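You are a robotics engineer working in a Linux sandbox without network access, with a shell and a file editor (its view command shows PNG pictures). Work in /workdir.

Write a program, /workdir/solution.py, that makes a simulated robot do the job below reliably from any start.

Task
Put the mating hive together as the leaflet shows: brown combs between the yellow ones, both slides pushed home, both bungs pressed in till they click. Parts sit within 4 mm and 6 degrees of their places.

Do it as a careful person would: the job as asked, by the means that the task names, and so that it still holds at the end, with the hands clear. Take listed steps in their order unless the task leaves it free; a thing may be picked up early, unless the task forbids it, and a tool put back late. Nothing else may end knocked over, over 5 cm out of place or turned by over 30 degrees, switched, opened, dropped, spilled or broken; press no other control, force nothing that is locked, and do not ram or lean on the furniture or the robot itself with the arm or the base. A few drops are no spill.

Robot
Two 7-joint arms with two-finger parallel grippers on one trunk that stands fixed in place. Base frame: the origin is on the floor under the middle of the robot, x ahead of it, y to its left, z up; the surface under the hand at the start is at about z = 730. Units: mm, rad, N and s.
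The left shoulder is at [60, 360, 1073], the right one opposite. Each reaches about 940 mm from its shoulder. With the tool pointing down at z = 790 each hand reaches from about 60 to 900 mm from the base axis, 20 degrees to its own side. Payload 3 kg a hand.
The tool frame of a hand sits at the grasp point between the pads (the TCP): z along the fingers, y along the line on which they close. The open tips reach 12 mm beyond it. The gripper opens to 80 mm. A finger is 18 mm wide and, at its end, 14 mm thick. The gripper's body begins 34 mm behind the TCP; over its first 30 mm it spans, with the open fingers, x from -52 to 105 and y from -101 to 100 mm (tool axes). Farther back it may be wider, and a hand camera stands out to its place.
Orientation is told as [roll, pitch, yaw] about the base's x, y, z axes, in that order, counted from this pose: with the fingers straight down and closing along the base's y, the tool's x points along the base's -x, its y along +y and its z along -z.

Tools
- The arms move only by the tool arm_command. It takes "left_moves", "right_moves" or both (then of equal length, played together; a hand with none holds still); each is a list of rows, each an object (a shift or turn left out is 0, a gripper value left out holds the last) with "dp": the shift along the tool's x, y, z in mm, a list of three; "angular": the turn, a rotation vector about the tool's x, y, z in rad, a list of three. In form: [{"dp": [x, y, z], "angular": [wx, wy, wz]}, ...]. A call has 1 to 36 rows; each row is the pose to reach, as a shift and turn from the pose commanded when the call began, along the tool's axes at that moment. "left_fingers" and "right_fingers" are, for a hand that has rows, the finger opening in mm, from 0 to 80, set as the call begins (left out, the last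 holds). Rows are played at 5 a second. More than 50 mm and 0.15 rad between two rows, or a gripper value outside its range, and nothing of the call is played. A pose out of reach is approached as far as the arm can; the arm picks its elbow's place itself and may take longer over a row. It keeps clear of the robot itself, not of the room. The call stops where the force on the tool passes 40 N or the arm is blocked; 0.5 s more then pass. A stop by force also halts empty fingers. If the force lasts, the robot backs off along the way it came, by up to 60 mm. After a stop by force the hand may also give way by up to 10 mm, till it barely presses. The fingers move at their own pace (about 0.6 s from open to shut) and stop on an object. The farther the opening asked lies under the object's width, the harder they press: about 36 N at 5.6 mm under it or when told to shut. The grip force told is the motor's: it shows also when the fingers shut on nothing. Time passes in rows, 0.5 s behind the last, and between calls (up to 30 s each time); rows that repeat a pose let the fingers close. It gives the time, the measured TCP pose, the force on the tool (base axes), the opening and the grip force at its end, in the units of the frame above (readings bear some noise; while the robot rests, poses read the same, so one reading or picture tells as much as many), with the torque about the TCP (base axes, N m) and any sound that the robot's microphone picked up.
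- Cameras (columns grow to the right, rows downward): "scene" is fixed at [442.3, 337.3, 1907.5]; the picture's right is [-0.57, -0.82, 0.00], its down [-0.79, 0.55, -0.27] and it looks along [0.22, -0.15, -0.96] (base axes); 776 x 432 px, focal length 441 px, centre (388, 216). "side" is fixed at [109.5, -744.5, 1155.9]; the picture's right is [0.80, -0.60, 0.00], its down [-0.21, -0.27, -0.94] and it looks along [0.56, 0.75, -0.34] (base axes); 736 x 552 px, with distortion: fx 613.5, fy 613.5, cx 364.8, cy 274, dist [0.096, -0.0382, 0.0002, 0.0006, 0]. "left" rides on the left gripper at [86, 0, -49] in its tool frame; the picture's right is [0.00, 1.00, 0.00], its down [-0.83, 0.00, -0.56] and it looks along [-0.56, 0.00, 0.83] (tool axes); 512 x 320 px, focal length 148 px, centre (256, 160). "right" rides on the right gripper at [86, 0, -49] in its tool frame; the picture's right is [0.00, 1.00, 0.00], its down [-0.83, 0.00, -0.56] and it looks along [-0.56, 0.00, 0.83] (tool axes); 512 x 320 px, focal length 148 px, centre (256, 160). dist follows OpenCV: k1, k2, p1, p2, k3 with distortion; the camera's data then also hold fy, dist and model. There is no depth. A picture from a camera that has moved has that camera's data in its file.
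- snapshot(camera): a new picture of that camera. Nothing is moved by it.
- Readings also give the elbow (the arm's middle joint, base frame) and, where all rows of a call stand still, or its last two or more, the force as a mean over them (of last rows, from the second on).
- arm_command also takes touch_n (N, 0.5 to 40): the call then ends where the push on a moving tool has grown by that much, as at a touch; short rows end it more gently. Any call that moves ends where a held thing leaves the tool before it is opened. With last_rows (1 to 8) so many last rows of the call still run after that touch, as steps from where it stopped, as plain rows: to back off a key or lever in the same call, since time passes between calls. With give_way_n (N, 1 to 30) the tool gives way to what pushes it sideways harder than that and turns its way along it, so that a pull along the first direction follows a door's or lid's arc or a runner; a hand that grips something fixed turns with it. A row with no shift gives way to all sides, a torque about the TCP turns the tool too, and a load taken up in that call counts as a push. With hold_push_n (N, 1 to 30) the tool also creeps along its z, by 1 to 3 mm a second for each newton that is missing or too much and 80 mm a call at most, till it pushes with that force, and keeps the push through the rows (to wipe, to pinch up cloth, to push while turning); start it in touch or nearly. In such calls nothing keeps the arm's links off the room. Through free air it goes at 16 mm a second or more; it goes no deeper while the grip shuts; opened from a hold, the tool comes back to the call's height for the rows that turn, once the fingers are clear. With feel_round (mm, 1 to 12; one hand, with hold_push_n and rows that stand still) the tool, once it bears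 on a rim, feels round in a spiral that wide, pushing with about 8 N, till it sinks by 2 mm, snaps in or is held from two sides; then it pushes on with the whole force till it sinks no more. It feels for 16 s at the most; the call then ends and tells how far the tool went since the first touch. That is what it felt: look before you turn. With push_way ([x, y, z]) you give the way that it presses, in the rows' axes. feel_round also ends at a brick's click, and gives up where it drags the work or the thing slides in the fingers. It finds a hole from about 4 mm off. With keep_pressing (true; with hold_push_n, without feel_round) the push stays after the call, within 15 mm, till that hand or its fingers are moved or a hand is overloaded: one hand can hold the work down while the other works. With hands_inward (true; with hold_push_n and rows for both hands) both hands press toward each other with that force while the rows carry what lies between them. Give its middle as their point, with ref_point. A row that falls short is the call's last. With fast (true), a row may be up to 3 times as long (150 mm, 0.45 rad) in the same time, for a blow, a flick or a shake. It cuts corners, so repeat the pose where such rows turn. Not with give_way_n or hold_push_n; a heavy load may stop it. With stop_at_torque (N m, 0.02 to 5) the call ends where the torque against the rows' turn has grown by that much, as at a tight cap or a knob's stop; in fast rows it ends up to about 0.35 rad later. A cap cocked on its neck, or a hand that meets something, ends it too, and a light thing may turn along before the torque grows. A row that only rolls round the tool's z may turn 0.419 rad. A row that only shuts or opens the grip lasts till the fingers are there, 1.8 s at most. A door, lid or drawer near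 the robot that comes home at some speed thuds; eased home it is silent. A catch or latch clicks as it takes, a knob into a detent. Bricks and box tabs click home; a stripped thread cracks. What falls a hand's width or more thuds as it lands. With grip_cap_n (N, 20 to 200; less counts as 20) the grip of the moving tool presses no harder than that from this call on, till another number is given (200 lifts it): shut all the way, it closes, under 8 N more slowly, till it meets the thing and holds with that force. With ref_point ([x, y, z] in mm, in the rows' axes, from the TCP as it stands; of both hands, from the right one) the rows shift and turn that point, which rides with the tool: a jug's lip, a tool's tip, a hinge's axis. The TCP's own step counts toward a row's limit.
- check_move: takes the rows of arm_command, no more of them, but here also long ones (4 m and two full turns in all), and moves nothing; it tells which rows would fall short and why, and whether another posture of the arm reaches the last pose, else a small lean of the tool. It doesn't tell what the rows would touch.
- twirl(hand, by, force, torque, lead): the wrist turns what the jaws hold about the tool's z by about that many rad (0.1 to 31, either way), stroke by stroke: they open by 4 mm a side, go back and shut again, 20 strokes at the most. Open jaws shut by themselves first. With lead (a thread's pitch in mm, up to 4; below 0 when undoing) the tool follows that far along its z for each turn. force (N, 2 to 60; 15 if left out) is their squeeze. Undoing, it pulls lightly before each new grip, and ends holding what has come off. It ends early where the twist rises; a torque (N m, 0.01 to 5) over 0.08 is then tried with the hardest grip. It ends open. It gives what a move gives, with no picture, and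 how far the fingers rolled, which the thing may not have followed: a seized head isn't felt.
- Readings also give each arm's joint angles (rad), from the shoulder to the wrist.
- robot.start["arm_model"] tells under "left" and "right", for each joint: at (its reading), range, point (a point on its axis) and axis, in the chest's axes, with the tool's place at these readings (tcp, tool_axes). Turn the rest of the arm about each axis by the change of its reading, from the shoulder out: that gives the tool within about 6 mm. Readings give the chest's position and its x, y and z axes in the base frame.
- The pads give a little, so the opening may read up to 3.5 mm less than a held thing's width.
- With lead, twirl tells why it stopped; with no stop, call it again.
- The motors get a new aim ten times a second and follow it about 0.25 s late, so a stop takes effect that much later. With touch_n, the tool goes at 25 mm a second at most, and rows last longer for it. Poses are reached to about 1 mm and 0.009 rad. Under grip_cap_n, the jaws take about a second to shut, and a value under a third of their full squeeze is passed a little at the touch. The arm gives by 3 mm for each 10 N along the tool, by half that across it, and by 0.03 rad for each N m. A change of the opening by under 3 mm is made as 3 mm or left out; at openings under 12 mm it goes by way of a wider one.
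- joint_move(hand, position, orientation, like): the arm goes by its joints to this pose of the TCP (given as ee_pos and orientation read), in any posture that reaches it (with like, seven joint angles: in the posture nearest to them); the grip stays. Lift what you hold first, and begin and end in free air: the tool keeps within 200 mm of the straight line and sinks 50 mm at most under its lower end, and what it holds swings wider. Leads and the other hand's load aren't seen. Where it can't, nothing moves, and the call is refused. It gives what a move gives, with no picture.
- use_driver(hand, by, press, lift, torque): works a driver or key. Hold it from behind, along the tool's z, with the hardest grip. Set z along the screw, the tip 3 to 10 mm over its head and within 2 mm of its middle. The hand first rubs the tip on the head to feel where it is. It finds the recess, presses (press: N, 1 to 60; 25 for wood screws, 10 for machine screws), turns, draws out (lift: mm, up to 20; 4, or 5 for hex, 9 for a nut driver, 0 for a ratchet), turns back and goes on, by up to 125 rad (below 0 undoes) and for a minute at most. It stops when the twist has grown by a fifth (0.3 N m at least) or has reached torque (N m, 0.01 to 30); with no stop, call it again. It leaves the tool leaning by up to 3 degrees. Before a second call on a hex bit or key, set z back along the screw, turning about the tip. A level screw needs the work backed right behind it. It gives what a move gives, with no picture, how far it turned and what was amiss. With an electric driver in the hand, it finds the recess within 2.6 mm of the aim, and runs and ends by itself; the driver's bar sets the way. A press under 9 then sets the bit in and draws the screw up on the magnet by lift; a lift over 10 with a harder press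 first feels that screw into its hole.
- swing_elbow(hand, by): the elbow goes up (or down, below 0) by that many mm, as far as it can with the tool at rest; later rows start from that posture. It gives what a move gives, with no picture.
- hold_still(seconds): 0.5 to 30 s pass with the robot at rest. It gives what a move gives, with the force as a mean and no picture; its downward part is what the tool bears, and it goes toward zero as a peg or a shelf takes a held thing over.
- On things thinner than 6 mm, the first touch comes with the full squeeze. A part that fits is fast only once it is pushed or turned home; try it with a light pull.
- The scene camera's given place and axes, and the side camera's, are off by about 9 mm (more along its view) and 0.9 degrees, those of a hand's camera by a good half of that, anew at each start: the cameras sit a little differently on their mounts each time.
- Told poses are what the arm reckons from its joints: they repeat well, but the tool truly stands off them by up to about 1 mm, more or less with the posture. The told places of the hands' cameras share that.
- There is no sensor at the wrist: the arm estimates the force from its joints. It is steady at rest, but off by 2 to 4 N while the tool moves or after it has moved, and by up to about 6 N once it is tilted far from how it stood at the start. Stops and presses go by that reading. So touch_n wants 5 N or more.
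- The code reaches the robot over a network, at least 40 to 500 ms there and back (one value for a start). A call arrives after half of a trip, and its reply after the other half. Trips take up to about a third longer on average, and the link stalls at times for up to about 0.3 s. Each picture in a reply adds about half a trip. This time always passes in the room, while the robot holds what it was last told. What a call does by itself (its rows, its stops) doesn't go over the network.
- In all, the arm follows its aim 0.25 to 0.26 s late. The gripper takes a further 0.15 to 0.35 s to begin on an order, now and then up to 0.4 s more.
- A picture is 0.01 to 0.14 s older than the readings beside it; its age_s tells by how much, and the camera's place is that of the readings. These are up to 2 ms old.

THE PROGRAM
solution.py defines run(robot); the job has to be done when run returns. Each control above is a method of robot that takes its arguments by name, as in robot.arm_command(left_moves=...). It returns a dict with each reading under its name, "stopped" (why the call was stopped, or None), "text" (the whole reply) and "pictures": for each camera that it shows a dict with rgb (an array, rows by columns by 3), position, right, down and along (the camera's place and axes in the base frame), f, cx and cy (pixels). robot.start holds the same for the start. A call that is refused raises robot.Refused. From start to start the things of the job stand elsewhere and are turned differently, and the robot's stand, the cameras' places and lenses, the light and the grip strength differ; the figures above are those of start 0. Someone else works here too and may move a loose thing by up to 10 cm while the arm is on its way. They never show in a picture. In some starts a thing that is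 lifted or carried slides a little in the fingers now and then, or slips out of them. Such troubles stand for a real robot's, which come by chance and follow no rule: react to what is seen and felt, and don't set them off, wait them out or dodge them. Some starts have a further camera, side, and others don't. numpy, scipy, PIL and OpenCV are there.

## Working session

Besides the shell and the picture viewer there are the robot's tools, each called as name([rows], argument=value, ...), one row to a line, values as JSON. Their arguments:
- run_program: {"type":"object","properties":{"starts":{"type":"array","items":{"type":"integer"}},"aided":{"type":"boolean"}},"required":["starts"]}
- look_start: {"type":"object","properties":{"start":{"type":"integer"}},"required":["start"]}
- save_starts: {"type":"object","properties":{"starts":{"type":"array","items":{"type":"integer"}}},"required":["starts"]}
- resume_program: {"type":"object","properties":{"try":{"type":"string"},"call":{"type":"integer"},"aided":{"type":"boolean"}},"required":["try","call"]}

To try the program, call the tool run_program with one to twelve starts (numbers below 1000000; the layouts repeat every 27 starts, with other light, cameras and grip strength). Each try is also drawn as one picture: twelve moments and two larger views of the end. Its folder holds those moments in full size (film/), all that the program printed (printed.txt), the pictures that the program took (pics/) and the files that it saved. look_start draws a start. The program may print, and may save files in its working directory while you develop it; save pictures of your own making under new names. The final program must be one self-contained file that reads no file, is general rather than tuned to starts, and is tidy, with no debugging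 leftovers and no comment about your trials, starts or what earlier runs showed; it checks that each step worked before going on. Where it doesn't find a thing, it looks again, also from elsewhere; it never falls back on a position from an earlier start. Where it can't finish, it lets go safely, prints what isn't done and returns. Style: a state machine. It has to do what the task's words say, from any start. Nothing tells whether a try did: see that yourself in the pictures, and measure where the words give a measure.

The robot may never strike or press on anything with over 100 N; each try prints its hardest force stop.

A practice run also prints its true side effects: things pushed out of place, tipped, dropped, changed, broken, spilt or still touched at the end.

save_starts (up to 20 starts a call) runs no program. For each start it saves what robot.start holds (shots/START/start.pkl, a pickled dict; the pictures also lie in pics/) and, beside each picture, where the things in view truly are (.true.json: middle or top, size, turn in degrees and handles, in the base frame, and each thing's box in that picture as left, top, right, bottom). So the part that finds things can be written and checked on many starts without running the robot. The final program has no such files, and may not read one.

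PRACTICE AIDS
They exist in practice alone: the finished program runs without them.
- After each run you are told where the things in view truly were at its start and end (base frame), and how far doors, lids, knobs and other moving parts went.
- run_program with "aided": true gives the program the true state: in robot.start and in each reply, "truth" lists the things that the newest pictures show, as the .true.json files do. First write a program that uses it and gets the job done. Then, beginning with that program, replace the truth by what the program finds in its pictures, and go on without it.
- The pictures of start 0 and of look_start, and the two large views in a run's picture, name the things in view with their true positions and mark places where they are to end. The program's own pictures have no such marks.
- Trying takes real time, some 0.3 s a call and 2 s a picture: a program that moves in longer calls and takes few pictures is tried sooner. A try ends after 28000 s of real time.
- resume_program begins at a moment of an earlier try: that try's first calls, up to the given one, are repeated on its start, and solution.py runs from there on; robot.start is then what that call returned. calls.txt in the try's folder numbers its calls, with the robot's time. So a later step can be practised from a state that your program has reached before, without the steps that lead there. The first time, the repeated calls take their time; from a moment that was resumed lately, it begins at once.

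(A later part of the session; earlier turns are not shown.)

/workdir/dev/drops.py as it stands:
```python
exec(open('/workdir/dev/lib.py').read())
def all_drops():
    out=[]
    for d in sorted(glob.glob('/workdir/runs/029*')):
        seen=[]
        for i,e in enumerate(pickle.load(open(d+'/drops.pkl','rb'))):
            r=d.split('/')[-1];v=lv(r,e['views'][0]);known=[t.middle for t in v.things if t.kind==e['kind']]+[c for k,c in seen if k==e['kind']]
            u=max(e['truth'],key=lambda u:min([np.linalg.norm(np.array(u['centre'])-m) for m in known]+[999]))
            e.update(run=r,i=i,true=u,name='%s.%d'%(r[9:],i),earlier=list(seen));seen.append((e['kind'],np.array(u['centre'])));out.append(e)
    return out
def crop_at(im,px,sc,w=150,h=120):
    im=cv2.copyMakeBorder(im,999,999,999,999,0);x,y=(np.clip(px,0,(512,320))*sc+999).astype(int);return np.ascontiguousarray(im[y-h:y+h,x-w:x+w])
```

```bash
cd /workdir && wc -l src/*.py && cat dev/ed.py && cat dev/t_plan.py && cat dev/t_resc.py && cat dev/dbg2.py
```

```text
   207 src/a_geom.py
    95 src/b_model.py
   217 src/c_fit.py
   252 src/d_find.py
   140 src/d_hunt.py
   183 src/e_arm.py
   656 src/f_plan.py
   170 src/g_bench.py
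   480 src/h_job.py
     4 src/z_run.py
  2404 total
def edit(p,*pairs):
    p='/workdir/'+p;s=open(p).read()
    for a,b in zip(pairs[::2],pairs[1::2]):
        assert s.count(a)==1,(s.count(a),a)
        s=s.replace(a,b)
    open(p,'w').write(s)
exec(open('/workdir/dev/lib.py').read())
def tilt(T): return round(np.degrees(np.arccos(min(-T[2,2],1)))*np.sign(-T[2,0]+1e-9))
def world(s):
    th=truth(s);K={t.kind:t for t in th}
    for t in th:
        if t.kind in('comb','foundation'):t.host=K['rack']
        elif t.kind=='grid' or (t.kind=='gate' and lean_of(t.pose)<6):t.host=K['block']
        elif t.kind!='gate':t.pose[2,3]=TABLE
        elif lean_of(t.pose)>60:t.pose[2,3]+=TABLE-apply(t.pose,t.shape.corners)[:,2].min()
    if os.path.exists('/workdir/dev/leaf.pkl'):
        L=pickle.load(open('/workdir/dev/leaf.pkl','rb'))[s];th.append(Thing('leaflet',L if 890<L[0,3]<1010 and s!=23 else on_table(950,400,-90)))
    return th,K
def simulate(s,noise=0):
    th,K=world(s);out=[];t0=time.time();B=K['body'];slow=0
    J=Job.__new__(Job);J.bench=Bench();J.bench.things=th;J.steps=leaflet();put=J.bench.relocate;J.step=J.steps[0];J.arms=type('A',(),dict(reply=dict(clock=0)));state=State.CHOOSE
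    for k in range(70):
        if state is State.CHOOSE:J.step=J.next_step()
        st=J.step
        if st is None:break
        t1=time.time()
        try:state=J.plan()
        except Trouble:
            out.append('FAIL-'+st.kind);break
        slow=max(slow,time.time()-t1)
        if state is State.CHOOSE:continue
        tr=J.move;t=tr.thing;state=State.PLAN
        if isinstance(tr,Push):
            T=t.host.pose@tr.poke;ef=effort(tr.hand,T)
            (t.kind=='floor' or ef>.5) and out.append('P%s%d%s'%(tr.hand[0],tilt(T),'' if ef<.5 else '~%.1f'%ef));t.pose=st.place().at();st.done=True;state=State.CHOOSE
        elif isinstance(tr,Pull):
            al=apply(inverse(t.pose),tr.press[:3,3])[0];[setattr(t,'pose',towed(t.pose,al,tr.way/8)) for _ in range(8)];out.append('pull%d@%d(%d,%d)'%(tilt(tr.press),al,*tr.way[:2]))
        elif tr.track:
            out.append('B[%s]%s(%d,%d,%d)'%(st.kind[:2],tr.hand[0],*tr.place.pose[:2,3],yaw_of(tr.place.pose)));put(B,tr.place.pose)
        elif tr.place.settled is not tr.place.pose:out.append('flip%s'%tr.hand[0]);t.pose=tr.place.settled;t.host=None
        elif not tr.place.host:out.append('relay[%s]%s(%d,%d)'%(t.kind[:2],tr.hand[0],*tr.place.pose[:2,3]));t.pose=tr.place.pose;t.host=None
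        else:
            a=t.pose@tr.grip.pose;b=tr.place.at(tr.place.way[0])@tr.grip.pose;e=tr.place.at(tr.place.way[-1])@tr.grip.pose
            r=route(tr.hand,a,b,tr.grip.width,without(th,t),Thing(t.kind,inverse(tr.grip.pose)));ef=effort(tr.hand,a,b,e)
            (st.kind in('gate','roof') or ef>.5 or not r) and out.append('%s%s%d%s%s'%(st.kind[:2],tr.hand[0].upper(),tilt(e),'' if ef<.5 else '~%.1f'%ef,'' if r else 'NOROUTE'))
            put(t,tr.place.at(tr.place.way[-1] if t.kind=='floor' else 0*UP));t.host=tr.place.host;st.thing=t;st.done=t.kind not in POKES;state=State.CHOOSE
    print(s,' '.join(out),'%ds/%d'%(time.time()-t0,slow),flush=True)
if len(sys.argv)>1:
    for s in eval(sys.argv[1]):simulate(s)
# offline: plan the way back from each dropped pose
exec(open('/workdir/dev/drops.py').read())
np.set_printoptions(precision=0,suppress=True,linewidth=200)
good=pickle.load(open('/workdir/dev/good.pkl','rb'));part=int(sys.argv[1]);only=sys.argv[2].split(',') if len(sys.argv)>2 else None
def chain(t,things,places):
    out=[]
    for _ in range(5):
        m=Planner(t,things).find(places) or Planner(t,things).make_room(places)
        if m is None: return out+['NONE(%d)'%(len(list(Planner(t,things,True).beginnings())) if t.kind in RESCUES else -1)]
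        if m.thing is not t: out.append("room "+m.thing.kind);m.thing.pose=m.place.at();m.thing.host=m.place.host;continue
        out.append('%s w%.0f t%.0f>%.0f l%.0f'%(m.hand[0],m.grip.width,180-lean_of(t.pose@m.grip.pose),180-lean_of(m.place.at()@m.grip.pose),lean_of(m.place.at())))
        if m.place in places: return out+['DONE']
        t.pose=m.place.at() if m.place.host else m.place.settled;t.host=m.place.host
    return out+['LOOP']
if __name__=='__main__':
  for n,e in enumerate([e for e in all_drops() if e['name'] in good and (not only or e['kind'] in only or e['name'] in only)]):
    if n%2!=part: continue
    things=[t for t in lv(e['run'],e['views'][0]).things if t.kind!='floor'];t=Thing(e['kind'],good[e['name']]);things.append(t)
    if t.kind=='bung': t.pose=min((t.pose@turn('z',a) for a in range(0,360,2)),key=lambda p:p[2,0])
    step=next(s for s in leaflet() if s.kind==t.kind);host=next(u for u in things if u.kind==step.host)
    t0=time.time();c=chain(t,things,step.places(host))
    print(e['name'].ljust(5),e['kind'][:5].ljust(5),np.array(e['true']['centre']),e['true']['tilt'],'%.0fs'%(time.time()-t0),' | '.join(c),flush=True)

# ---- development harness
import re,sys,pickle,time,json,os,traceback
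KIND={'hive body':'body','floor slide':'floor','entrance slide':'gate','queen grid':'grid','syrup feeder':'feeder','foundation frame':'foundation','comb frame':'comb','crown board':'crown','hive roof':'roof','cork bung':'bung','slotted block':'block','frame rack':'rack'}
class D: n=0;log=[];truth=[];job=None;clock=0;base=0;last={}
def fmt(T): return '(%.1f %.1f %.1f y%.1f l%.1f)'%(*T[:3,3],yaw_of(T),lean_of(T))
def freeze(things): return [(t.kind,t.pose,t.rests,things.index(t.host) if t.host in things else None,t.hand) for t in things]
def thaw(L):
    th=[Thing(k,p,r) for k,p,r,_,_ in L]
    for t,e in zip(th,L): t.host=None if e[3] is None else th[e[3]];t.hand=e[4]
    return th
class Spy:
    def __init__(s,robot): s.r=robot;s.start=robot.start;s.Refused=robot.Refused
    def __getattr__(s,name):
        def call(**k):
            if D.n>CFG.get('calls',1300) or D.clock>CFG.get("clock",2800) or time.process_time()>2000: raise SystemError('WATCHDOG')
            D.n+=1;r=getattr(s.r,name)(**k);D.clock=r.get('clock',D.clock)
            L=r.get('truth');L=L['things'] if isinstance(L,dict) else L
            if name=='snapshot' and L:
                if D.last.get('n')!=D.n-1:D.truth=[]
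                D.truth+=[t for t in L if t not in D.truth];D.last['n']=D.n
            if name=='arm_command':
                h='left' if 'left_moves' in k else 'right'
                ex=[l[:170] for l in r['text'].splitlines() if not l.startswith(('stops so far','left_','right_','clock','chest','left j','right j')) and l.strip()];ex=[re.sub('the force on the tool changed by as much.*','TOUCH',l) for l in ex]
                o={a:b for a,b in k.items() if 'moves' not in a and a!='push_way'}
                print('     #%d %.0fs %s %dr %s %s F%s op%.1f'%(D.n,D.clock,h[0],len(k[h+'_moves']),o or '',r[h+'_ee_pos'],r[h+'_wrist_force'],r[h+'_opening']),ex or '','q%.1f,%.1f'%tuple(r[h+'_joint angles'][0:3:2]) if abs(r[h+'_joint angles'][2])>1 else '')
            elif name!='snapshot':print('     #%d NOTE'%D.n,name,r[k['hand']+'_joint angles'],r['stopped'])
            return r
        return call
_snap=Arms.snapshot
def snapshot(self,camera):
    v=_snap(self,camera)
    e=dict(camera=camera,told=v.told,f=v.f,centre=v.centre,tools=v.tools,openings=v.openings,rgb=v.raw,mounts=dict(v.mounts),clock=D.clock,call=D.n,truth=list(D.truth),things=freeze(D.job.bench.things))
    os.makedirs('views',exist_ok=True);pickle.dump(e,open('views/%d.pkl'%D.n,'wb'));v.n=D.n
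    return v
Arms.snapshot=snapshot
_vi=View.__init__
def vi(self,camera,picture,*a):
    _vi(self,camera,picture,*a);self.raw=picture['rgb']
View.__init__=vi
def versus(t,pose):
    m=apply(pose,t.shape.middle);c=[u for u in D.truth if KIND.get(u['name'])==t.kind]
    if not c:return ''
    u=min(c,key=lambda u:np.linalg.norm(m-u['centre']))
    return 'err%s yaw%d/%d tilt%d'%((m-u['centre']).round(1),yaw_of(pose),u['yaw'],u['tilt'])
def spy_measure(name):
    f=getattr(Bench,name)
    def measure(self,t,views,*a,**k):
        b=t.pose
        try: return f(self,t,views,*a,**k)
        finally:
            d=apply(t.pose,t.shape.middle)-apply(b,t.shape.middle)
            print('   see v%s %s%s m%.2f w%.2f n%d g%.1f d%s %.1fdeg %s'%([v.n for v in views][-2:],t.kind,'(held)'*bool(t.hand),t.match,t.weakest,t.seen,t.grain,d.round(1),apart(b,t.pose)[1],versus(t,views[0].place(t))))
    setattr(Bench,name,measure)
spy_measure('measure');spy_measure('measure_held')
_ff=Bench.find_fallen
def find_fallen(self,t,views,*a):
    r=_ff(self,t,views,*a);print('   fallen v%s'%[v.n for v in views],t.kind,fmt(t.pose),'m%.2f w%.2f p%.2f'%(t.match,t.weakest,D.p),versus(t,t.pose),r);return r
Bench.find_fallen=find_fallen
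_hf=Hunt.find
def hf(self,*a):
    r=_hf(self,*a);D.p=r.paint;return r
Hunt.find=hf
def wrap_state(st):
    f=getattr(Job,st.name.lower())
    def g(self):
        D.tr=getattr(D,'tr',0)+1
        if D.tr>900 or self.step.setbacks>CFG.get('sb',4): raise SystemError('WATCHDOG')
        print('%s [%s] #%d %.0fs cpu%.0f'%(st.name,self.step.name,D.n,D.clock,time.process_time()))
        if st is State.PLAN or st is State.CHOOSE:
            th=self.bench.things;os.makedirs('state',exist_ok=True)
            pickle.dump(dict(things=freeze(th),steps=[(th.index(s.thing) if s.thing in th else None,s.done) for s in self.steps],clicked=[s.clicked for s in self.steps],reviews=list(self.reviews),edge=Planner.edge,mounts=dict(self.arms.mounts)),open('state/%d.pkl'%D.n,'wb'))
            if st is State.PLAN and CFG.get('stop')==self.step.name and self.next_step() is self.step:return State.END
        if st is State.RECOVER:
            self.arms.snapshot('scene');D.truth=D.truth[:];print('   TRUE',[(KIND.get(u['name']),u['centre'],u['yaw'],u['tilt']) for u in D.truth if KIND.get(u['name'],'') in(self.step.kind,self.lost and self.lost.kind)])
        r=f(self)
        if st is State.PLAN and isinstance(self.move,Transfer):
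            m=self.move;print('   plan',m.thing.kind,m.hand,fmt(m.thing.pose),'->',fmt(m.place.at()),'grip',m.grip.pose[:3,3].round(),'tilt %.0f'%(180-lean_of(m.place.at()@m.grip.pose)))
        if st is State.SEARCH and self.lost:print('   found',self.lost.kind,fmt(self.lost.pose),'m%.2f w%.2f'%(self.lost.match,self.lost.weakest),versus(self.lost,self.lost.pose))
        if st is State.SURVEY:
            for t in self.bench.things:print('   ',t.kind,fmt(t.pose),'m%.2f w%.2f p%.2f'%(t.match,t.weakest,t.paint),versus(t,t.pose))
        return r
    setattr(Job,st.name.lower(),g)
for _s in State:
    if _s is not State.END:wrap_state(_s)
_sd=Step.seated
def seated(self,*a):
    r=_sd(self,*a);print('   miss %s out %.1f aside %.1f deg %.1f'%(self.kind,*self.misses()),r);return r
Step.seated=seated
def run(robot):
    sys.stdout=open('log.txt','w',buffering=1);np.set_printoptions(suppress=True,linewidth=200)
    job=D.job=Job(Spy(robot));state=State.SURVEY
    if CFG.get('resume') and robot.start['clock']>1:
        d,n=CFG['resume'];D.n=n;S=pickle.load(open('/workdir/%s/state/%d.pkl'%(d,n),'rb'))
        th=job.bench.things=thaw(S['things']);job.arms.mounts.update(S['mounts']);state=State.CHOOSE
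        for s,(i,done),c in zip(job.steps,S['steps'],S.get('clicked',[True]*13)):s.thing=None if i is None else th[i];s.done=done;s.clicked=c and s.thing is not None
        job.reviews=S.get('reviews',job.reviews);Planner.edge=S.get('edge',511.)
    try: job.run(state)
    except Exception: print(traceback.format_exc())
```

```bash
cd /workdir && cat src/f_plan.py
```

```text
# ------------------------------------------------------------------ planning

@dataclass(eq=False)
class Grip:
    """The tool's pose in a thing's frame, the thing's width there, and how wide the fingers come to it."""
    pose: np.ndarray
    width: float
    opening: float
    cost: float

    @cached_property
    def corners(self):
        """The corners of the open hand, in the thing's frame."""
        return np.vstack([apply(pose, shape.corners) for shape, pose in hand_bodies(self.pose, self.opening)])


Transfer = namedtuple("Transfer", "thing hand grip place track", defaults=[None])
Hook = namedtuple("Hook", Transfer._fields)
Pull = namedtuple("Pull", "thing hand point press way")
Push = namedtuple("Push", "thing hand poke")
FLIPS = (np.eye(4), HALF_TURN)
HOVER = 70.0
TIPS = {"gate": -76, "bung": 17}  # How far out of an attitude of rest a part can be let go, to tip into it.
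SLOT_WAYS = {"rack": ((108, 0), [(9, 2)]), "block": ((30, 0), [(20, 14)])}


class Place:
    """Where a thing is to go: a pose on a host (or on the bench), and the way in as shifts from it.

    A plain number stands for a shift outward.  The catches are the stretches on which the thing could snag.
    A thing that is let go leaning tips into the settled pose."""

    def __init__(self, host, pose, way=(10, 0), catches=(), outward=UP, settled=None):
        self.host, self.pose, self.catches = host, pose, catches
        self.settled = pose if settled is None else settled
        self.outward = np.array(outward, float)
        self.way = [self.outward * offset if np.isscalar(offset) else np.array(offset, float) for offset in way]

    def at(self, offset=(0, 0, 0)):
        return (self.host.pose if self.host else np.eye(4)) @ shift(*offset) @ self.pose

    def miss(self, pose):
        """How far out of this place a thing at that pose is, and how far to the side of the way in."""
        offset = (self.host.pose[:3, :3].T if self.host else np.eye(3)) @ (pose - self.at())[:3, 3]
        return offset @ self.outward, offset - offset @ self.outward * self.outward


def present_place(thing):
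    """The place in which a thing stands, for putting it back."""
    if not thing.host:
        return Place(None, thing.pose)
    return Place(thing.host, inverse(thing.host.pose) @ thing.pose, *SLOT_WAYS[thing.host.kind])


def pinch(x, y, tip, yaw, tilt):
    """The tool pose that has the fingers' lowest corner at that height."""
    angle = np.radians(tilt)
    return tool_pose(x, y, tip + 12.6 * np.cos(angle) + 9.5 * abs(np.sin(angle)), yaw, tilt)


def poking(point, way, tool):
    """The pose, turned like tool, at which shut fingertips that come that way touch the point."""
    edge = apply(tool, [9.5 * np.clip(10 * tool[:3, 0] @ way, -1, 1), 0, 12])
    return shift(*(point - edge)) @ tool


def fan(x, y, tip, yaw, width, opening, tilts=(0, 10, 20, 30), cost=0.0):
    """Grips from above, with the hand tilted either way."""
    return [Grip(pinch(x, y, tip, yaw + side, way * tilt), width, opening, cost + 0.5 * (tilt / 30) ** 2)
            for tilt in tilts for way in (1, -1)[:1 + (tilt > 0)] for side in (0, 180)]


def slanted(x, z, lean, width, opening, cost=0.0, turned=np.eye(4)):
    """The two grips that close along y, with the hand leaning by that angle."""
    return [Grip(turned @ tool_pose(x, 0, z, 0, lean) @ flip, width, opening, cost) for flip in FLIPS]


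def round_rim(half, height, width, opening, inset=8):
    """Grips on the two faces of a plate, all round its rim."""
    grips = []
    for y, z in set(itertools.product((-1, 0, 1), repeat=2)) - {(0, 0)}:
        depth, spread = (inset, 60) if y and z else (inset - 4, 30)
        anchor = shift(0, y * (half - depth), height / 2 + z * (height / 2 - depth)) @ turn("x", np.degrees(np.arctan2(-y, z)))
        for lean in range(-spread, spread + 1, 15):
            grips += slanted(0, 0, lean, width, opening, abs(lean) / 100, anchor @ turn("z", 90))
    return grips


def by_lugs():
    """Grips on a lug of a frame that lies flat."""
    return [grip for end in (-1, 1) for face in (-1, 1) for lean, out, up in ((20, 64.5, 7.6), (30, 65.5, 8.2), (40, 66.2, 8.3))
            for grip in slanted(0, 0, end * lean, 10, 26, lean / 60,
                                shift(face * up, end * out, 87) @ turn("y", 90 * face) @ turn("z", -90))]


GRIPS = {
    "body": [grip for y in (-62, 62) for x in (-88, -45, 0, 36, 90) for grip in fan(x, y, 88, 0, 14, 36, (0, 15), abs(x) / 200)],
    "floor": [Grip(tool_pose(0, -24.5, 17, 90, tilt), 22.6, 45, (tilt - 22) / 20) for tilt in (22, 27)]
    + fan(0, -20.5, 4, 90, 22.6, 45, (0,), 1.0),
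    "gate": [grip for lean in (5, 15, 25, 35, 45, 55, 70, 90, 110)
             for grip in slanted(-18.5, 70 if lean < 30 else 67, lean, 15.2, 34, 0.5 * ((lean - 25) / 30) ** 2)]
    + [replace(grip, pose=turn("y", -90) @ grip.pose) for grip in fan(65.5, 0, 3.5, 90, 17, 34, (0, 12, 24, 34), 2)],
    "grid": fan(0, 0, 82, 90, 3.8, 24),
    "feeder": fan(0, 0, 78, 0, 8, 30, (0, 8, 16, 24)),
    "comb": fan(0, 0, 77, 90, 16, 28, (0, 10, 20, 28, 35)) + fan(0, 0, 83, 90, 16, 22.5, cost=1.0),
    "foundation": fan(0, 0, 85.5, 90, 16, 28, (0, 10, 20, 28, 35)) + fan(0, 0, 85.5, 90, 16, 22.5, cost=1.0),
    "crown": fan(0, 0, 11.5, 0, 14.6, 40) + fan(0, 0, 11.5, 90, 54, 78, cost=0.2),
    "bung": [grip for yaw in range(0, 180, 30) for grip in fan(0, 0, 10.5, yaw, 33.6, 56, (0, 15, 28))],
    "roof": fan(0, 0, 70, 0, 17.6, 42, (0, 10, 20, 30)),
}
# For a part that has fallen over: further grips, and the attitudes in which it can rest halfway to upright.
RESCUES = {
    "gate": ([grip for x, z, opening in ((0, 58, 76), (0, 64, 68), (5, 28, 70)) for lean in range(-132, 130, 12)
              for grip in slanted(x, z, lean, 59.6, opening, (76 - opening) / 20)]
             + [replace(grip, cost=grip.cost + 1) for grip in round_rim(29.8, 74, 4, 26)], [turn("y", GATE_RESTS[1])]),
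    "grid": (round_rim(54, 104, 3.8, 26, 10), [turn("x", 90), turn("x", -90)]),
    "feeder": (round_rim(51, 98.4, 46.2, 68, 12) + [grip for way in (-1, 1) for lean in (36, 42, 50)
                                                    for grip in slanted(way * 3, 92, way * lean, 8, 28)],
               [turn("x", 90), turn("x", -90)]),
    "bung": ([grip for yaw in range(0, 360, 30) for lean in (42, 48, 62, 75, 90, 105, 120, 133)
              for grip in slanted(0, 0, lean, 33.6, 56, 0, shift(z=16 if lean < 90 else 7) @ turn("z", yaw)
                                  @ turn("y", -lean) @ shift(z=3) @ turn("y", lean))]
             + [grip for yaw in range(0, 180, 15) for grip in fan(0, 0, 13, yaw, 33.6, 44, (0, 20), 1.0)], [turn("y", 90)]),
    **dict.fromkeys(FRAMES, (round_rim(50, 92, 15.4, 32) + by_lugs() + fan(0, 0, 87.5, 90, 16, 26, cost=1.0),
                             [turn("x", 82.4), turn("x", -82.4)])),
}
# Where shut fingertips can push a part home, in the axes of its host and from its origin, and at what cost.
POKES = {"floor": [(poking(np.array([x, y, z]), np.array([0, 1, 0]), tool_pose(0, 0, 0, 90 + yaw, tilt) @ flip),
                    abs(x) / 50 + abs(yaw) / 40 + abs(tilt - 28) / 30)
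                   for x, y, z in ((0, -30.7, 11), (-50, -7.3, 9), (50, -7.3, 9))
                   for yaw in (0, -20, 20) for tilt in (16, 28, 36) for flip in FLIPS],
         "bung": [(poking(22.4 * UP, -UP, tool_pose(0, 0, 0, yaw, tilt)), abs(tilt) / 40)
                  for yaw in range(0, 360, 30) for tilt in (0, -15, 15, -28, 28)]}


def gap(one, pose, other, other_pose, limit):
    """The distance between two shapes, or the limit if they are farther apart."""
    relative = inverse(other_pose) @ pose
    if np.linalg.norm(apply(relative, one.middle) - other.middle) > one.radius + other.radius + limit:
        return limit
    least = limit
    for source, target, T in ((one, other, relative), (other, one, inverse(relative))):
        points = apply(T, source.shell)
        points = points[((points > target.low - limit - 4) & (points < target.high + limit + 4)).all(1)]
        if not len(points):
            break
        least = min(least, target.distance(points).min())
    return least


def shape_clear(shape, pose, things, margin):
    return all(gap(shape, pose, thing.shape, thing.pose, margin) >= margin for thing in things)


def hand_clear(hand, tool, opening, things, margin=0.5, edge=None):
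    """Whether the fingers keep that margin from the things and the bench (up to its edge), and the arm a wider one."""
    for shape, pose in hand_bodies(tool, opening):
        room = margin if shape is FINGER else margin + 2.5
        x, _, z = apply(pose, shape.shell if edge else shape.corners).T
        if ((z < TABLE + room) & (x > (edge or 0) - room - 3)).any() or not shape_clear(shape, pose, things, room):
            return False
    centres, radii = Posture(hand, tool).balls()
    return all((thing.shape.distance(apply(inverse(thing.pose), centres)) > radii + margin).all()
               for thing in things if apply(thing.pose, thing.shape.corners)[:, 2].max() > (centres[:, 2] - radii).min())


def effort(hand, *tools):
    """The worst strain in these poses; infinite if the arm can't take one of them."""
    worst = 0.0
    for tool in tools:
        posture = tool[2, 2] < -0.3 and Posture(hand, tool)
        if not (posture and posture.feasible):
            return np.inf
        worst = max(worst, posture.strain)
    return worst


def winding(hand, start, end):
    """By how many degrees the wrist turns between two poses."""
    return abs(Posture(hand, end).twist - Posture(hand, start).twist)


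def above(tool, height):
    """The pose from which a hand comes down to this one; a tilted hand goes the last bit along its fingers."""
    steep = tool[2, 2] > -0.75 or abs(tool[2, 1]) > 0.15
    return shift(z=height) @ tool @ shift(z=-20 if steep else -7 * (tool[2, 2] > -0.97))


def shaft_clear(hand, tool, opening, things):
    """Whether a hand can come down to this pose."""
    shaft = [tool] + [above(tool, z) for z in (2, 10, 20, 40, HOVER, 110)]
    return all(hand_clear(hand, pose, opening, things) for pose in shaft)


def letting_go(thing, grip, place):
    """The opening at which a hand lets go."""
    return grip.width + 4 if thing.kind in FRAMES and place.host else grip.opening


def family(thing, things):
    """A thing with all that it carries."""
    return [thing] + [member for guest in things if guest.host is thing for member in family(guest, things)]


def without(things, *unwanted):
    return [thing for thing in things if thing not in unwanted]


class Planner:
    """Finds ways to move one thing, with all that it carries, among the others."""

    edge = None  # The x of the bench's near edge, as the survey has found it.

    def __init__(self, thing, things, fallen=False, pose=None):
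        grips, attitudes = RESCUES[thing.kind] if fallen else ([], [])
        self.thing, self.grips, self.tip = thing, GRIPS[thing.kind] + grips, TIPS.get(thing.kind, 0) * fallen
        self.attitudes = attitudes + [turn("y", GATE_RESTS[0] if thing.kind == "gate" else 0)]
        self.pose, self.things, self.members = thing.pose if pose is None else pose, things, family(thing, things)
        self.others = without(things, *self.members)

    def copies(self, pose):
        """The thing and its guests as they would stand with the thing at that pose."""
        moved, copies = pose @ inverse(self.thing.pose), {}
        for member in self.members:
            copies[member] = Thing(member.kind, moved @ member.pose, host=copies.get(member.host))
        return list(copies.values())

    def options(self, poses, among=None):
        """The hands and grips whose arm can hold the thing in all these poses, easiest first."""
        if among is None:
            among = [(1.5 * self.thing.failed_grips.count((hand, grip)), hand, grip) for hand in HANDS for grip in self.grips]
        lowest = min(poses, key=lambda pose: pose[2, 3])[2]
        rated = [(max(cost, grip.cost + effort(hand, *(pose @ grip.pose for pose in poses))), hand, grip)
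                 for cost, hand, grip in among if (grip.corners @ lowest[:3]).min() + lowest[3] > TABLE]
        return sorted((option for option in rated if option[0] < np.inf), key=lambda option: option[0])

    def takes(self, pose, among=None):
        return self.options([pose, shift(z=HOVER) @ pose], among)

    def puts(self, place, among=None):
        return self.options([place.at(offset) for offset in place.way], among)

    def can_take(self, hand, grip, pose):
        return shaft_clear(hand, pose @ grip.pose, grip.opening, self.others + self.copies(pose))

    def can_put(self, hand, grip, place):
        end = place.at(place.way[-1])
        shares = () if place.settled is place.pose else (0.2, 0.4, 0.6)
        falling = [Thing(self.thing.kind, between(place.pose, place.settled, share)) for share in shares]
        if self.thing.kind == "gate" and place.host and place.host.kind == "body" and (grip.pose @ CAMERA)[0, 3] > 0:
            return False  # The wall would hide the gate from the hand's camera.
        return (shaft_clear(hand, end @ grip.pose, letting_go(self.thing, grip, place), self.others + self.copies(end) + falling)
                and all(hand_clear(hand, place.at(offset) @ grip.pose, grip.width, self.others) for offset in place.way))

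    def way_free(self, place):
        """Whether the thing itself has room on its way in."""
        hive = place.host and (place.host.host or place.host)
        strangers = without(self.others, *family(hive, self.others)) if hive else self.others
        return all(shape_clear(member.shape, member.pose, strangers, 3 if place.host else 14)
                   for offset in place.way for member in self.copies(place.at(offset)))

    def beginnings(self):
        """The hands and grips that can take the thing from where it is."""
        return (option for option in self.takes(self.pose) if self.can_take(*option[1:], self.pose))

    def endings(self, places):
        """The hands and grips that can put the thing in one of these places."""
        found, options = set(), [(*option, place) for place in filter(self.way_free, places) for option in self.puts(place)]
        for cost, hand, grip, place in sorted(options, key=lambda option: option[0]):
            if (hand, grip) not in found and self.can_put(hand, grip, place):
                found.add((hand, grip))
                yield cost, hand, grip

    def direct(self, places):
        """The easiest transfer with one grip to any of these places, or None."""
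        takes, can_take = self.takes(self.pose), lru_cache(None)(partial(self.can_take, pose=self.pose))
        options = [(cost + winding(hand, self.pose @ grip.pose, place.at() @ grip.pose) / 300, hand, grip, place)
                   for place in places if self.way_free(place) for cost, hand, grip in self.puts(place, takes)]
        for _, hand, grip, place in sorted(options, key=lambda option: option[0]):
< truncated lines 282-410 >
        pivot = point + way * k / count
        arm = (pivot - apply(poses[-1], thing.shape.middle)) * [1, 1, 0]
        angle = np.cross(arm, way / count)[2] / (arm @ arm + 0.6 * thing.shape.radius ** 2)
        poses.append(shift(*way / count) @ about(pivot, turn("z", np.degrees(angle))) @ poses[-1])
    return poses


class Slider(Planner):
    """Finds ways to press on a thing that can't be gripped where it lies, and to slide it to where it can."""

    def top(self, along):
        """The point on top of the thing, that far from its middle along its x."""
        sky = self.thing.middle + along * self.pose[:3, 0] + 300 * UP
        return sky - self.thing.shape.cast(apply(inverse(self.pose), sky), -self.pose[2:3, :3])[0][0] * UP

    def slide(self, point, way):
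        """The thing's poses on that way, if it ends clear of the others and gets no nearer to those it is close to."""
        poses = towed(self.thing, point, way)
        for other in self.others:
            gaps = partial(gap, self.thing.shape, other=other.shape, other_pose=other.pose, limit=12)
            least = gaps(poses[0]) - 1.5
            if gaps(poses[-1]) < 12 or any(gaps(pose) < least for pose in poses[1:-1]):
                return None
        return poses

    def press(self, point, way, poses):
        """The easiest way to go that way with shut fingertips on that point, or None."""
        presses = [pinch(*point + 10 * UP, yaw, tilt) for yaw in range(0, 360, 15) for tilt in (0, 12, -12, 24, -24, 36, -36, 45)]
        rated = [(effort(hand, press, shift(z=HOVER) @ press, shift(*way) @ press) + 1 + press[2, 2], hand, press)
                 for hand in HANDS for press in presses]
        for cost, hand, press in sorted(rated, key=lambda option: option[0])[:60]:
            tools = [shift(*way * share - 10 * UP) @ press for share in np.linspace(0, 1, len(poses))]
            if (cost < 1.5 and shaft_clear(hand, press, 0, self.others + self.members)
                    and all(hand_clear(hand, tool, 0, self.others) for tool in tools)):
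                return Pull(self.thing, hand, point, press, way)
        return None

    def ways(self):
        """Points to press on and ways to take them, the most promising first."""
        if self.thing.kind == "roof":
            ways = [(self.top(along), apply(turn("z", heading), [length, 0, 0]), length / 20 + abs(along) / 60)
                    for along in (0, -70, 70, -120, 120) for heading in range(105, 256, 25) for length in range(20, 161, 20)]
        else:
            point = self.top(0)
            rows = [self.edge + 24] * (self.thing.kind == "grid") + list(self.edge + np.arange(90, 240, 35))
            ways = [(point, np.r_[np.subtract((x, y), point[:2]), 0], np.hypot(2 * (x - rows[0]), y) / 60
                     + np.hypot(*np.subtract((x, y), point[:2])) / 40) for x in rows for y in range(-420, 421, 30)]
        return [way[:2] for way in sorted(ways, key=lambda way: way[2]) if np.isfinite(way[0][2]) and np.linalg.norm(way[1]) > 15]

    def serves(self, pose, places, rests):
        """Whether there is a way on from that pose, and from a little short of it."""
        if self.thing.kind not in RESCUES:
            return all(Planner(self.thing, self.things, pose=shift(x=x) @ pose).direct(places) for x in (0, 15))
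        return all(self.recover(shift(x=x) @ pose, places, rests) for x in (0, 4))

    def find(self, places, rests=()):
        """A slide that serves, else the one that brings the thing nearest to the robot, or None."""
        if self.thing.host or self.thing.middle[2] > TABLE + 60 or self.thing.kind == "bung" or not any(self.endings(places)):
            return None
        slides = []
        for point, way in self.ways():
            poses = self.slide(point, way)
            pull = poses and len(slides) < (200 if self.thing.kind == "roof" else 12) and self.press(point, way, poses)
            if pull and self.serves(laid_flat(self.thing, poses[-1]), places, rests):
                return pull
            slides += [(apply(poses[-1], self.thing.shape.middle)[0], pull)] if pull else []
        depth, pull = min(slides, key=lambda slide: slide[0], default=(np.inf, None))
        return pull if depth < self.thing.middle[0] - 25 else None


def route(hand, start, end, opening, things, load=None):
    """A path up from start, across and down to end that is clear, for a load (in the tool's frame) too."""
    def free(tool):
        return ((load is None or shape_clear(load.shape, tool @ load.pose, things, 8)
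                 and apply(tool @ load.pose, load.shape.corners)[:, 2].min() > TABLE + 5)
                and Posture(hand, tool).stretch < FULL_STRETCH + 2 and hand_clear(hand, tool, opening, things, 8))

    level = max(start[2, 3], end[2, 3])
    for rise in range(0, 260, 20):
        ends = [within_reach(hand, shift(z=level + rise - pose[2, 3]) @ pose) for pose in (start, end)]
        line = [ends[0]] + sweep(hand, *ends)
        for bulge in (0, 45, 90)[:1 + 2 * (len(line) > 6)]:
            path = [shift(x=-bulge * np.sin(np.pi * k / (len(line) - 1))) @ tool for k, tool in enumerate(line)]
            if all(free(path[k]) for k in np.argsort(np.arange(len(path)) * 0.618 % 1)):
                return path + [end]
    return None


def awkwardness(x, y, yaw, step):
    """How badly the body stands for that step.  The slides need room in front of it, the rest wants it near."""
    depth = x - (815 if step.kind in ("floor", "gate") else 730)
    return (depth / 45) ** 2 + ((y + 15) / 60) ** 2 + (wrap(yaw + 90) / 20) ** 2


class Stands:
    """Where on the bench the body can be slid to, and by which way."""

    GRID = np.stack(np.meshgrid(np.arange(700, 1001, 10), np.arange(-260, 201, 10), np.arange(-180, 180, 5), indexing="ij"), -1)

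    def __init__(self, body, things):
        self.body, self.planner, self.nodes = body, Planner(body, things), self.GRID.reshape(-1, 3)
        self.room = self._room()
        toll = 1 + (np.maximum(24 - self.room, 0) / 6) ** 3 + np.maximum(self.nodes[:, 0] - 890, 0) / 15
        index, links = np.arange(len(self.nodes)).reshape(self.GRID.shape[:3]), []
        for step in list(itertools.product((-1, 0, 1), repeat=3))[:13]:
            a, b = index.ravel(), np.roll(index, step, (0, 1, 2)).ravel()
            near = (abs(self.nodes[a, :2] - self.nodes[b, :2]) <= 10).all(1)
            links.append(np.c_[a, b, np.linalg.norm(step) * (toll[a] + toll[b]) / 2][near])
        a, b, length = np.vstack(links).T
        self.here = np.r_[body.pose[:2, 3], yaw_of(body.pose)]
        start = np.argmin(np.hypot(*(self.nodes[:, :2] - self.here[:2]).T) + abs(wrap(self.nodes[:, 2] - self.here[2])))
        graph = csr_matrix((length, (a.astype(int), b.astype(int))), shape=(len(toll), len(toll)))
        self.cost, self.previous = dijkstra(graph, False, start, return_predecessors=True)

    def _room(self):
        """For each stand, the distance between the body's outline and the nearest other thing."""
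        def cells(points):
            return np.clip((points[..., :2] - (400, -800)) / 2, 0, 799).round().astype(np.int32)

        free = np.ones((800, 800), np.uint8)
        for thing in self.planner.others:
            cv2.fillConvexPoly(free, cv2.convexHull(cells(apply(thing.pose, thing.shape.corners))), 0)
        distance = 2 * (cv2.distanceTransform(free, cv2.DIST_L2, 5) - cv2.distanceTransform(1 - free, cv2.DIST_L2, 5))
        outline = np.vstack([apply(member.pose, member.shape.edge_points[::3]) for member in self.planner.copies(np.eye(4))])
        outline = outline[(outline[:, 2] < 20) & ((abs(outline[:, :2]) > (135, 68)).any(1))]
        room = np.zeros(self.GRID.shape[:3])
        for k, yaw in enumerate(self.GRID[0, 0, :, 2]):
            where = cells(self.GRID[:, :, k, None, :2] + apply(turn("z", yaw), outline)[:, :2])
            room[:, :, k] = distance[where[..., 1], where[..., 0]].min(-1)
        return room.ravel()

    def suits(self, node, step, part, direct):
        """Whether the step can be done with the body there, or a little off that stand."""
        for slack in ((3, 0, 0), (-3, 3, 0), (-3, -3, 0)):
            copies = self.planner.copies(on_table(*self.nodes[node] + slack))
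            things = self.planner.others + copies
            if any(copy.kind == "floor" and not Planner(copy, things).push(leaflet()[0].places(copies[0])[0]) for copy in copies):
                return False
            mover, places = Planner(part, things), step.places(next(copy for copy in copies if copy.kind == step.host))
            if part not in self.planner.members and not (mover.direct(places) if direct else mover.find(places)):
                return False
        return True

    def better(self, step, part, gain=-np.inf):
        """The first drag toward a stand that suits the step and is by that gain less awkward, or None."""
        if part not in self.planner.members and (abs(apply(inverse(self.body.pose), part.middle)[:2]) < (136, 69)).all():
            return None  # It has fallen onto the body.
        rating = awkwardness(*self.nodes.T, step)
        allowed = (self.room > 9) & (self.cost > 0) & (abs(self.nodes[:, 2] + 90) <= 20)
        allowed &= rating < awkwardness(*self.here, step) - gain
        goals = np.flatnonzero(allowed)
        goals = goals[np.argsort((rating + self.cost / 40 + np.maximum(20 - self.room, 0) / 10)[goals])]
        goal = next(itertools.chain((node for node in goals[:900] if self.suits(node, step, part, True)),
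                                    (node for node in goals[:900:23] if self.suits(node, step, part, False))), None)
        return None if goal is None else self._drag(self._path(goal))

    def _path(self, node):
        nodes = [node]
        while self.previous[nodes[-1]] >= 0:
            nodes.append(self.previous[nodes[-1]])
        stands = np.vstack([self.here] + [self.nodes[k] for k in (nodes[:-1] or nodes)[::-1]])
        stands[:, 2] = np.unwrap(stands[:, 2], period=360)
        for _ in range(3):
            stands[1:-1] = (stands[:-2] + stands[1:-1] + stands[2:]) / 3
        return [on_table(*stand) for stand in stands]

    def _drag(self, path):
        """The grip that takes the body farthest along the path."""
        planner, rated = self.planner, []
        for _, hand, grip in planner.takes(path[0]):
            strains = list(itertools.takewhile(lambda strain: strain < 1.3, (effort(hand, pose @ grip.pose) for pose in path)))
            if len(strains) > 1:
                rated.append((grip.cost + max(strains) - len(strains) - 3 * (len(strains) == len(path)), len(strains), hand, grip))
        for _, count, hand, grip in sorted(rated, key=lambda option: option[0]):
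            if (planner.can_take(hand, grip, path[0]) and planner.can_take(hand, grip, path[count - 1])
                    and all(hand_clear(hand, pose @ grip.pose, grip.width, planner.others, 5) for pose in path[:count:2])):
                return Transfer(self.body, hand, grip, Place(None, path[count - 1]), path[1:count])
        return None


# ---------------------------------------------------------------- the leaflet

class Step:
    """One part's place in the hive, and how far the work on it has come."""

    def __init__(self, name, kind, seat, way, *catches, host="body", outward=UP):
        self.name, self.kind, self.seat, self.way, self.catches = name, kind, seat, way, catches
        self.host, self.outward = host, outward
        self.thing, self.done, self.clicked = None, False, False
        self.plans = self.pushes = self.setbacks = 0

    def places(self, host):
        turns = {"floor": (0,), "gate": (0,), "bung": range(0, 360, 30)}.get(self.kind, (0, 180))
        return [Place(host, self.seat @ turn("z", angle), self.way, self.catches, self.outward) for angle in turns]

    def place(self):
        """The place that the step's part is nearest to."""
        return min(self.places(self.thing.host), key=lambda place: apart(place.at(), self.thing.pose)[1])

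    def misses(self):
        """How far the part is out of its place, to the side of it, and turned from it."""
        if not (self.thing and self.thing.host and self.thing.host.kind == self.host):
            return np.inf, np.inf, np.inf
        place, pose = self.place(), self.thing.pose
        out, aside = place.miss(pose)
        return out, np.linalg.norm(aside), lean_of(pose) if self.kind == "bung" else apart(place.at(), pose)[1]

    def claim(self, thing, host):
        """Takes a dropped part as this step's if it has fallen into the step's place."""
        misses = [(np.linalg.norm(place.miss(thing.pose)[1]), abs(place.miss(thing.pose)[0]), apart(place.at(), thing.pose)[1])
                  for place in self.places(host)]
        if thing.kind == self.kind and any(aside < 5 and out < 9 and angle < 16 for aside, out, angle in misses):
            self.thing, thing.host, thing.rests = thing, host, False
            self.done = self.seated()

    def entered(self):
        """Whether the part only wants a push."""
        out, aside, angle = self.misses()
        return self.kind in POKES and out < self.catches[-1][0] + 3 and aside < 5 and angle < 12

    def accept(self):
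        """Notes the step as done.  All but the crown board is held in place more exactly than it can be measured."""
        self.done = True
        if self.kind != "crown":
            self.thing.pose = self.place().at()

    def seated(self, slack=0.0):
        """Whether the part is in its place; a bung must have clicked, or be right down after the hardest pushes."""
        out, aside, angle = self.misses()
        if self.kind == "bung":
            return (self.clicked or self.pushes > 2 and out < 1.2) and max(abs(out), aside) < 5
        return (-4 < out - slack < (1.8 if self.kind == "floor" else 3.0) and angle < 5.5
                and aside - slack < {"crown": 2.2, "grid": 5.0}.get(self.kind, 3.3))


def leaflet():
    return ([Step("floor slide", "floor", shift(0, -69, 8.7), [(0, -134, 25), 134, 70, 14], (128, 119), outward=(0, -1, 0)),
             Step("entrance slide", "gate", shift(-139, 0, 16.5), [(-10, 0, 66), 62, 0], (53, 47)),
             Step("queen grid", "grid", shift(GROOVE, 0, 17), [120, 0], (94, 87)),
             Step("feeder", "feeder", shift(95.5, 0, 17), [120, 0], (108, 90))]
            + [Step(f"brown comb {k}", "comb", shift(NOTCHES[k], 0, 29), [108, 0], (14, 2)) for k in (2, 1, 3)]
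            + [Step("yellow frame by the grid", "foundation", shift(NOTCHES[4], 0, 29), [108, 7.5], (14, 8)),
               Step("yellow frame by the entrance", "foundation", shift(NOTCHES[0], 0, 29), [108, 11.5], (14, 12)),
               Step("crown board", "crown", shift(0, 0, 125), [20, 0], (3, 2))]
            + [Step(f"bung {k + 1}", "bung", shift(x, 0, 0), [22, 0], (7, 5), host="crown") for k, x in enumerate(HOLES)]
            + [Step("roof", "roof", shift(0, 0, 111.5), [52, 0], (22, 17), (14, 9))])
```

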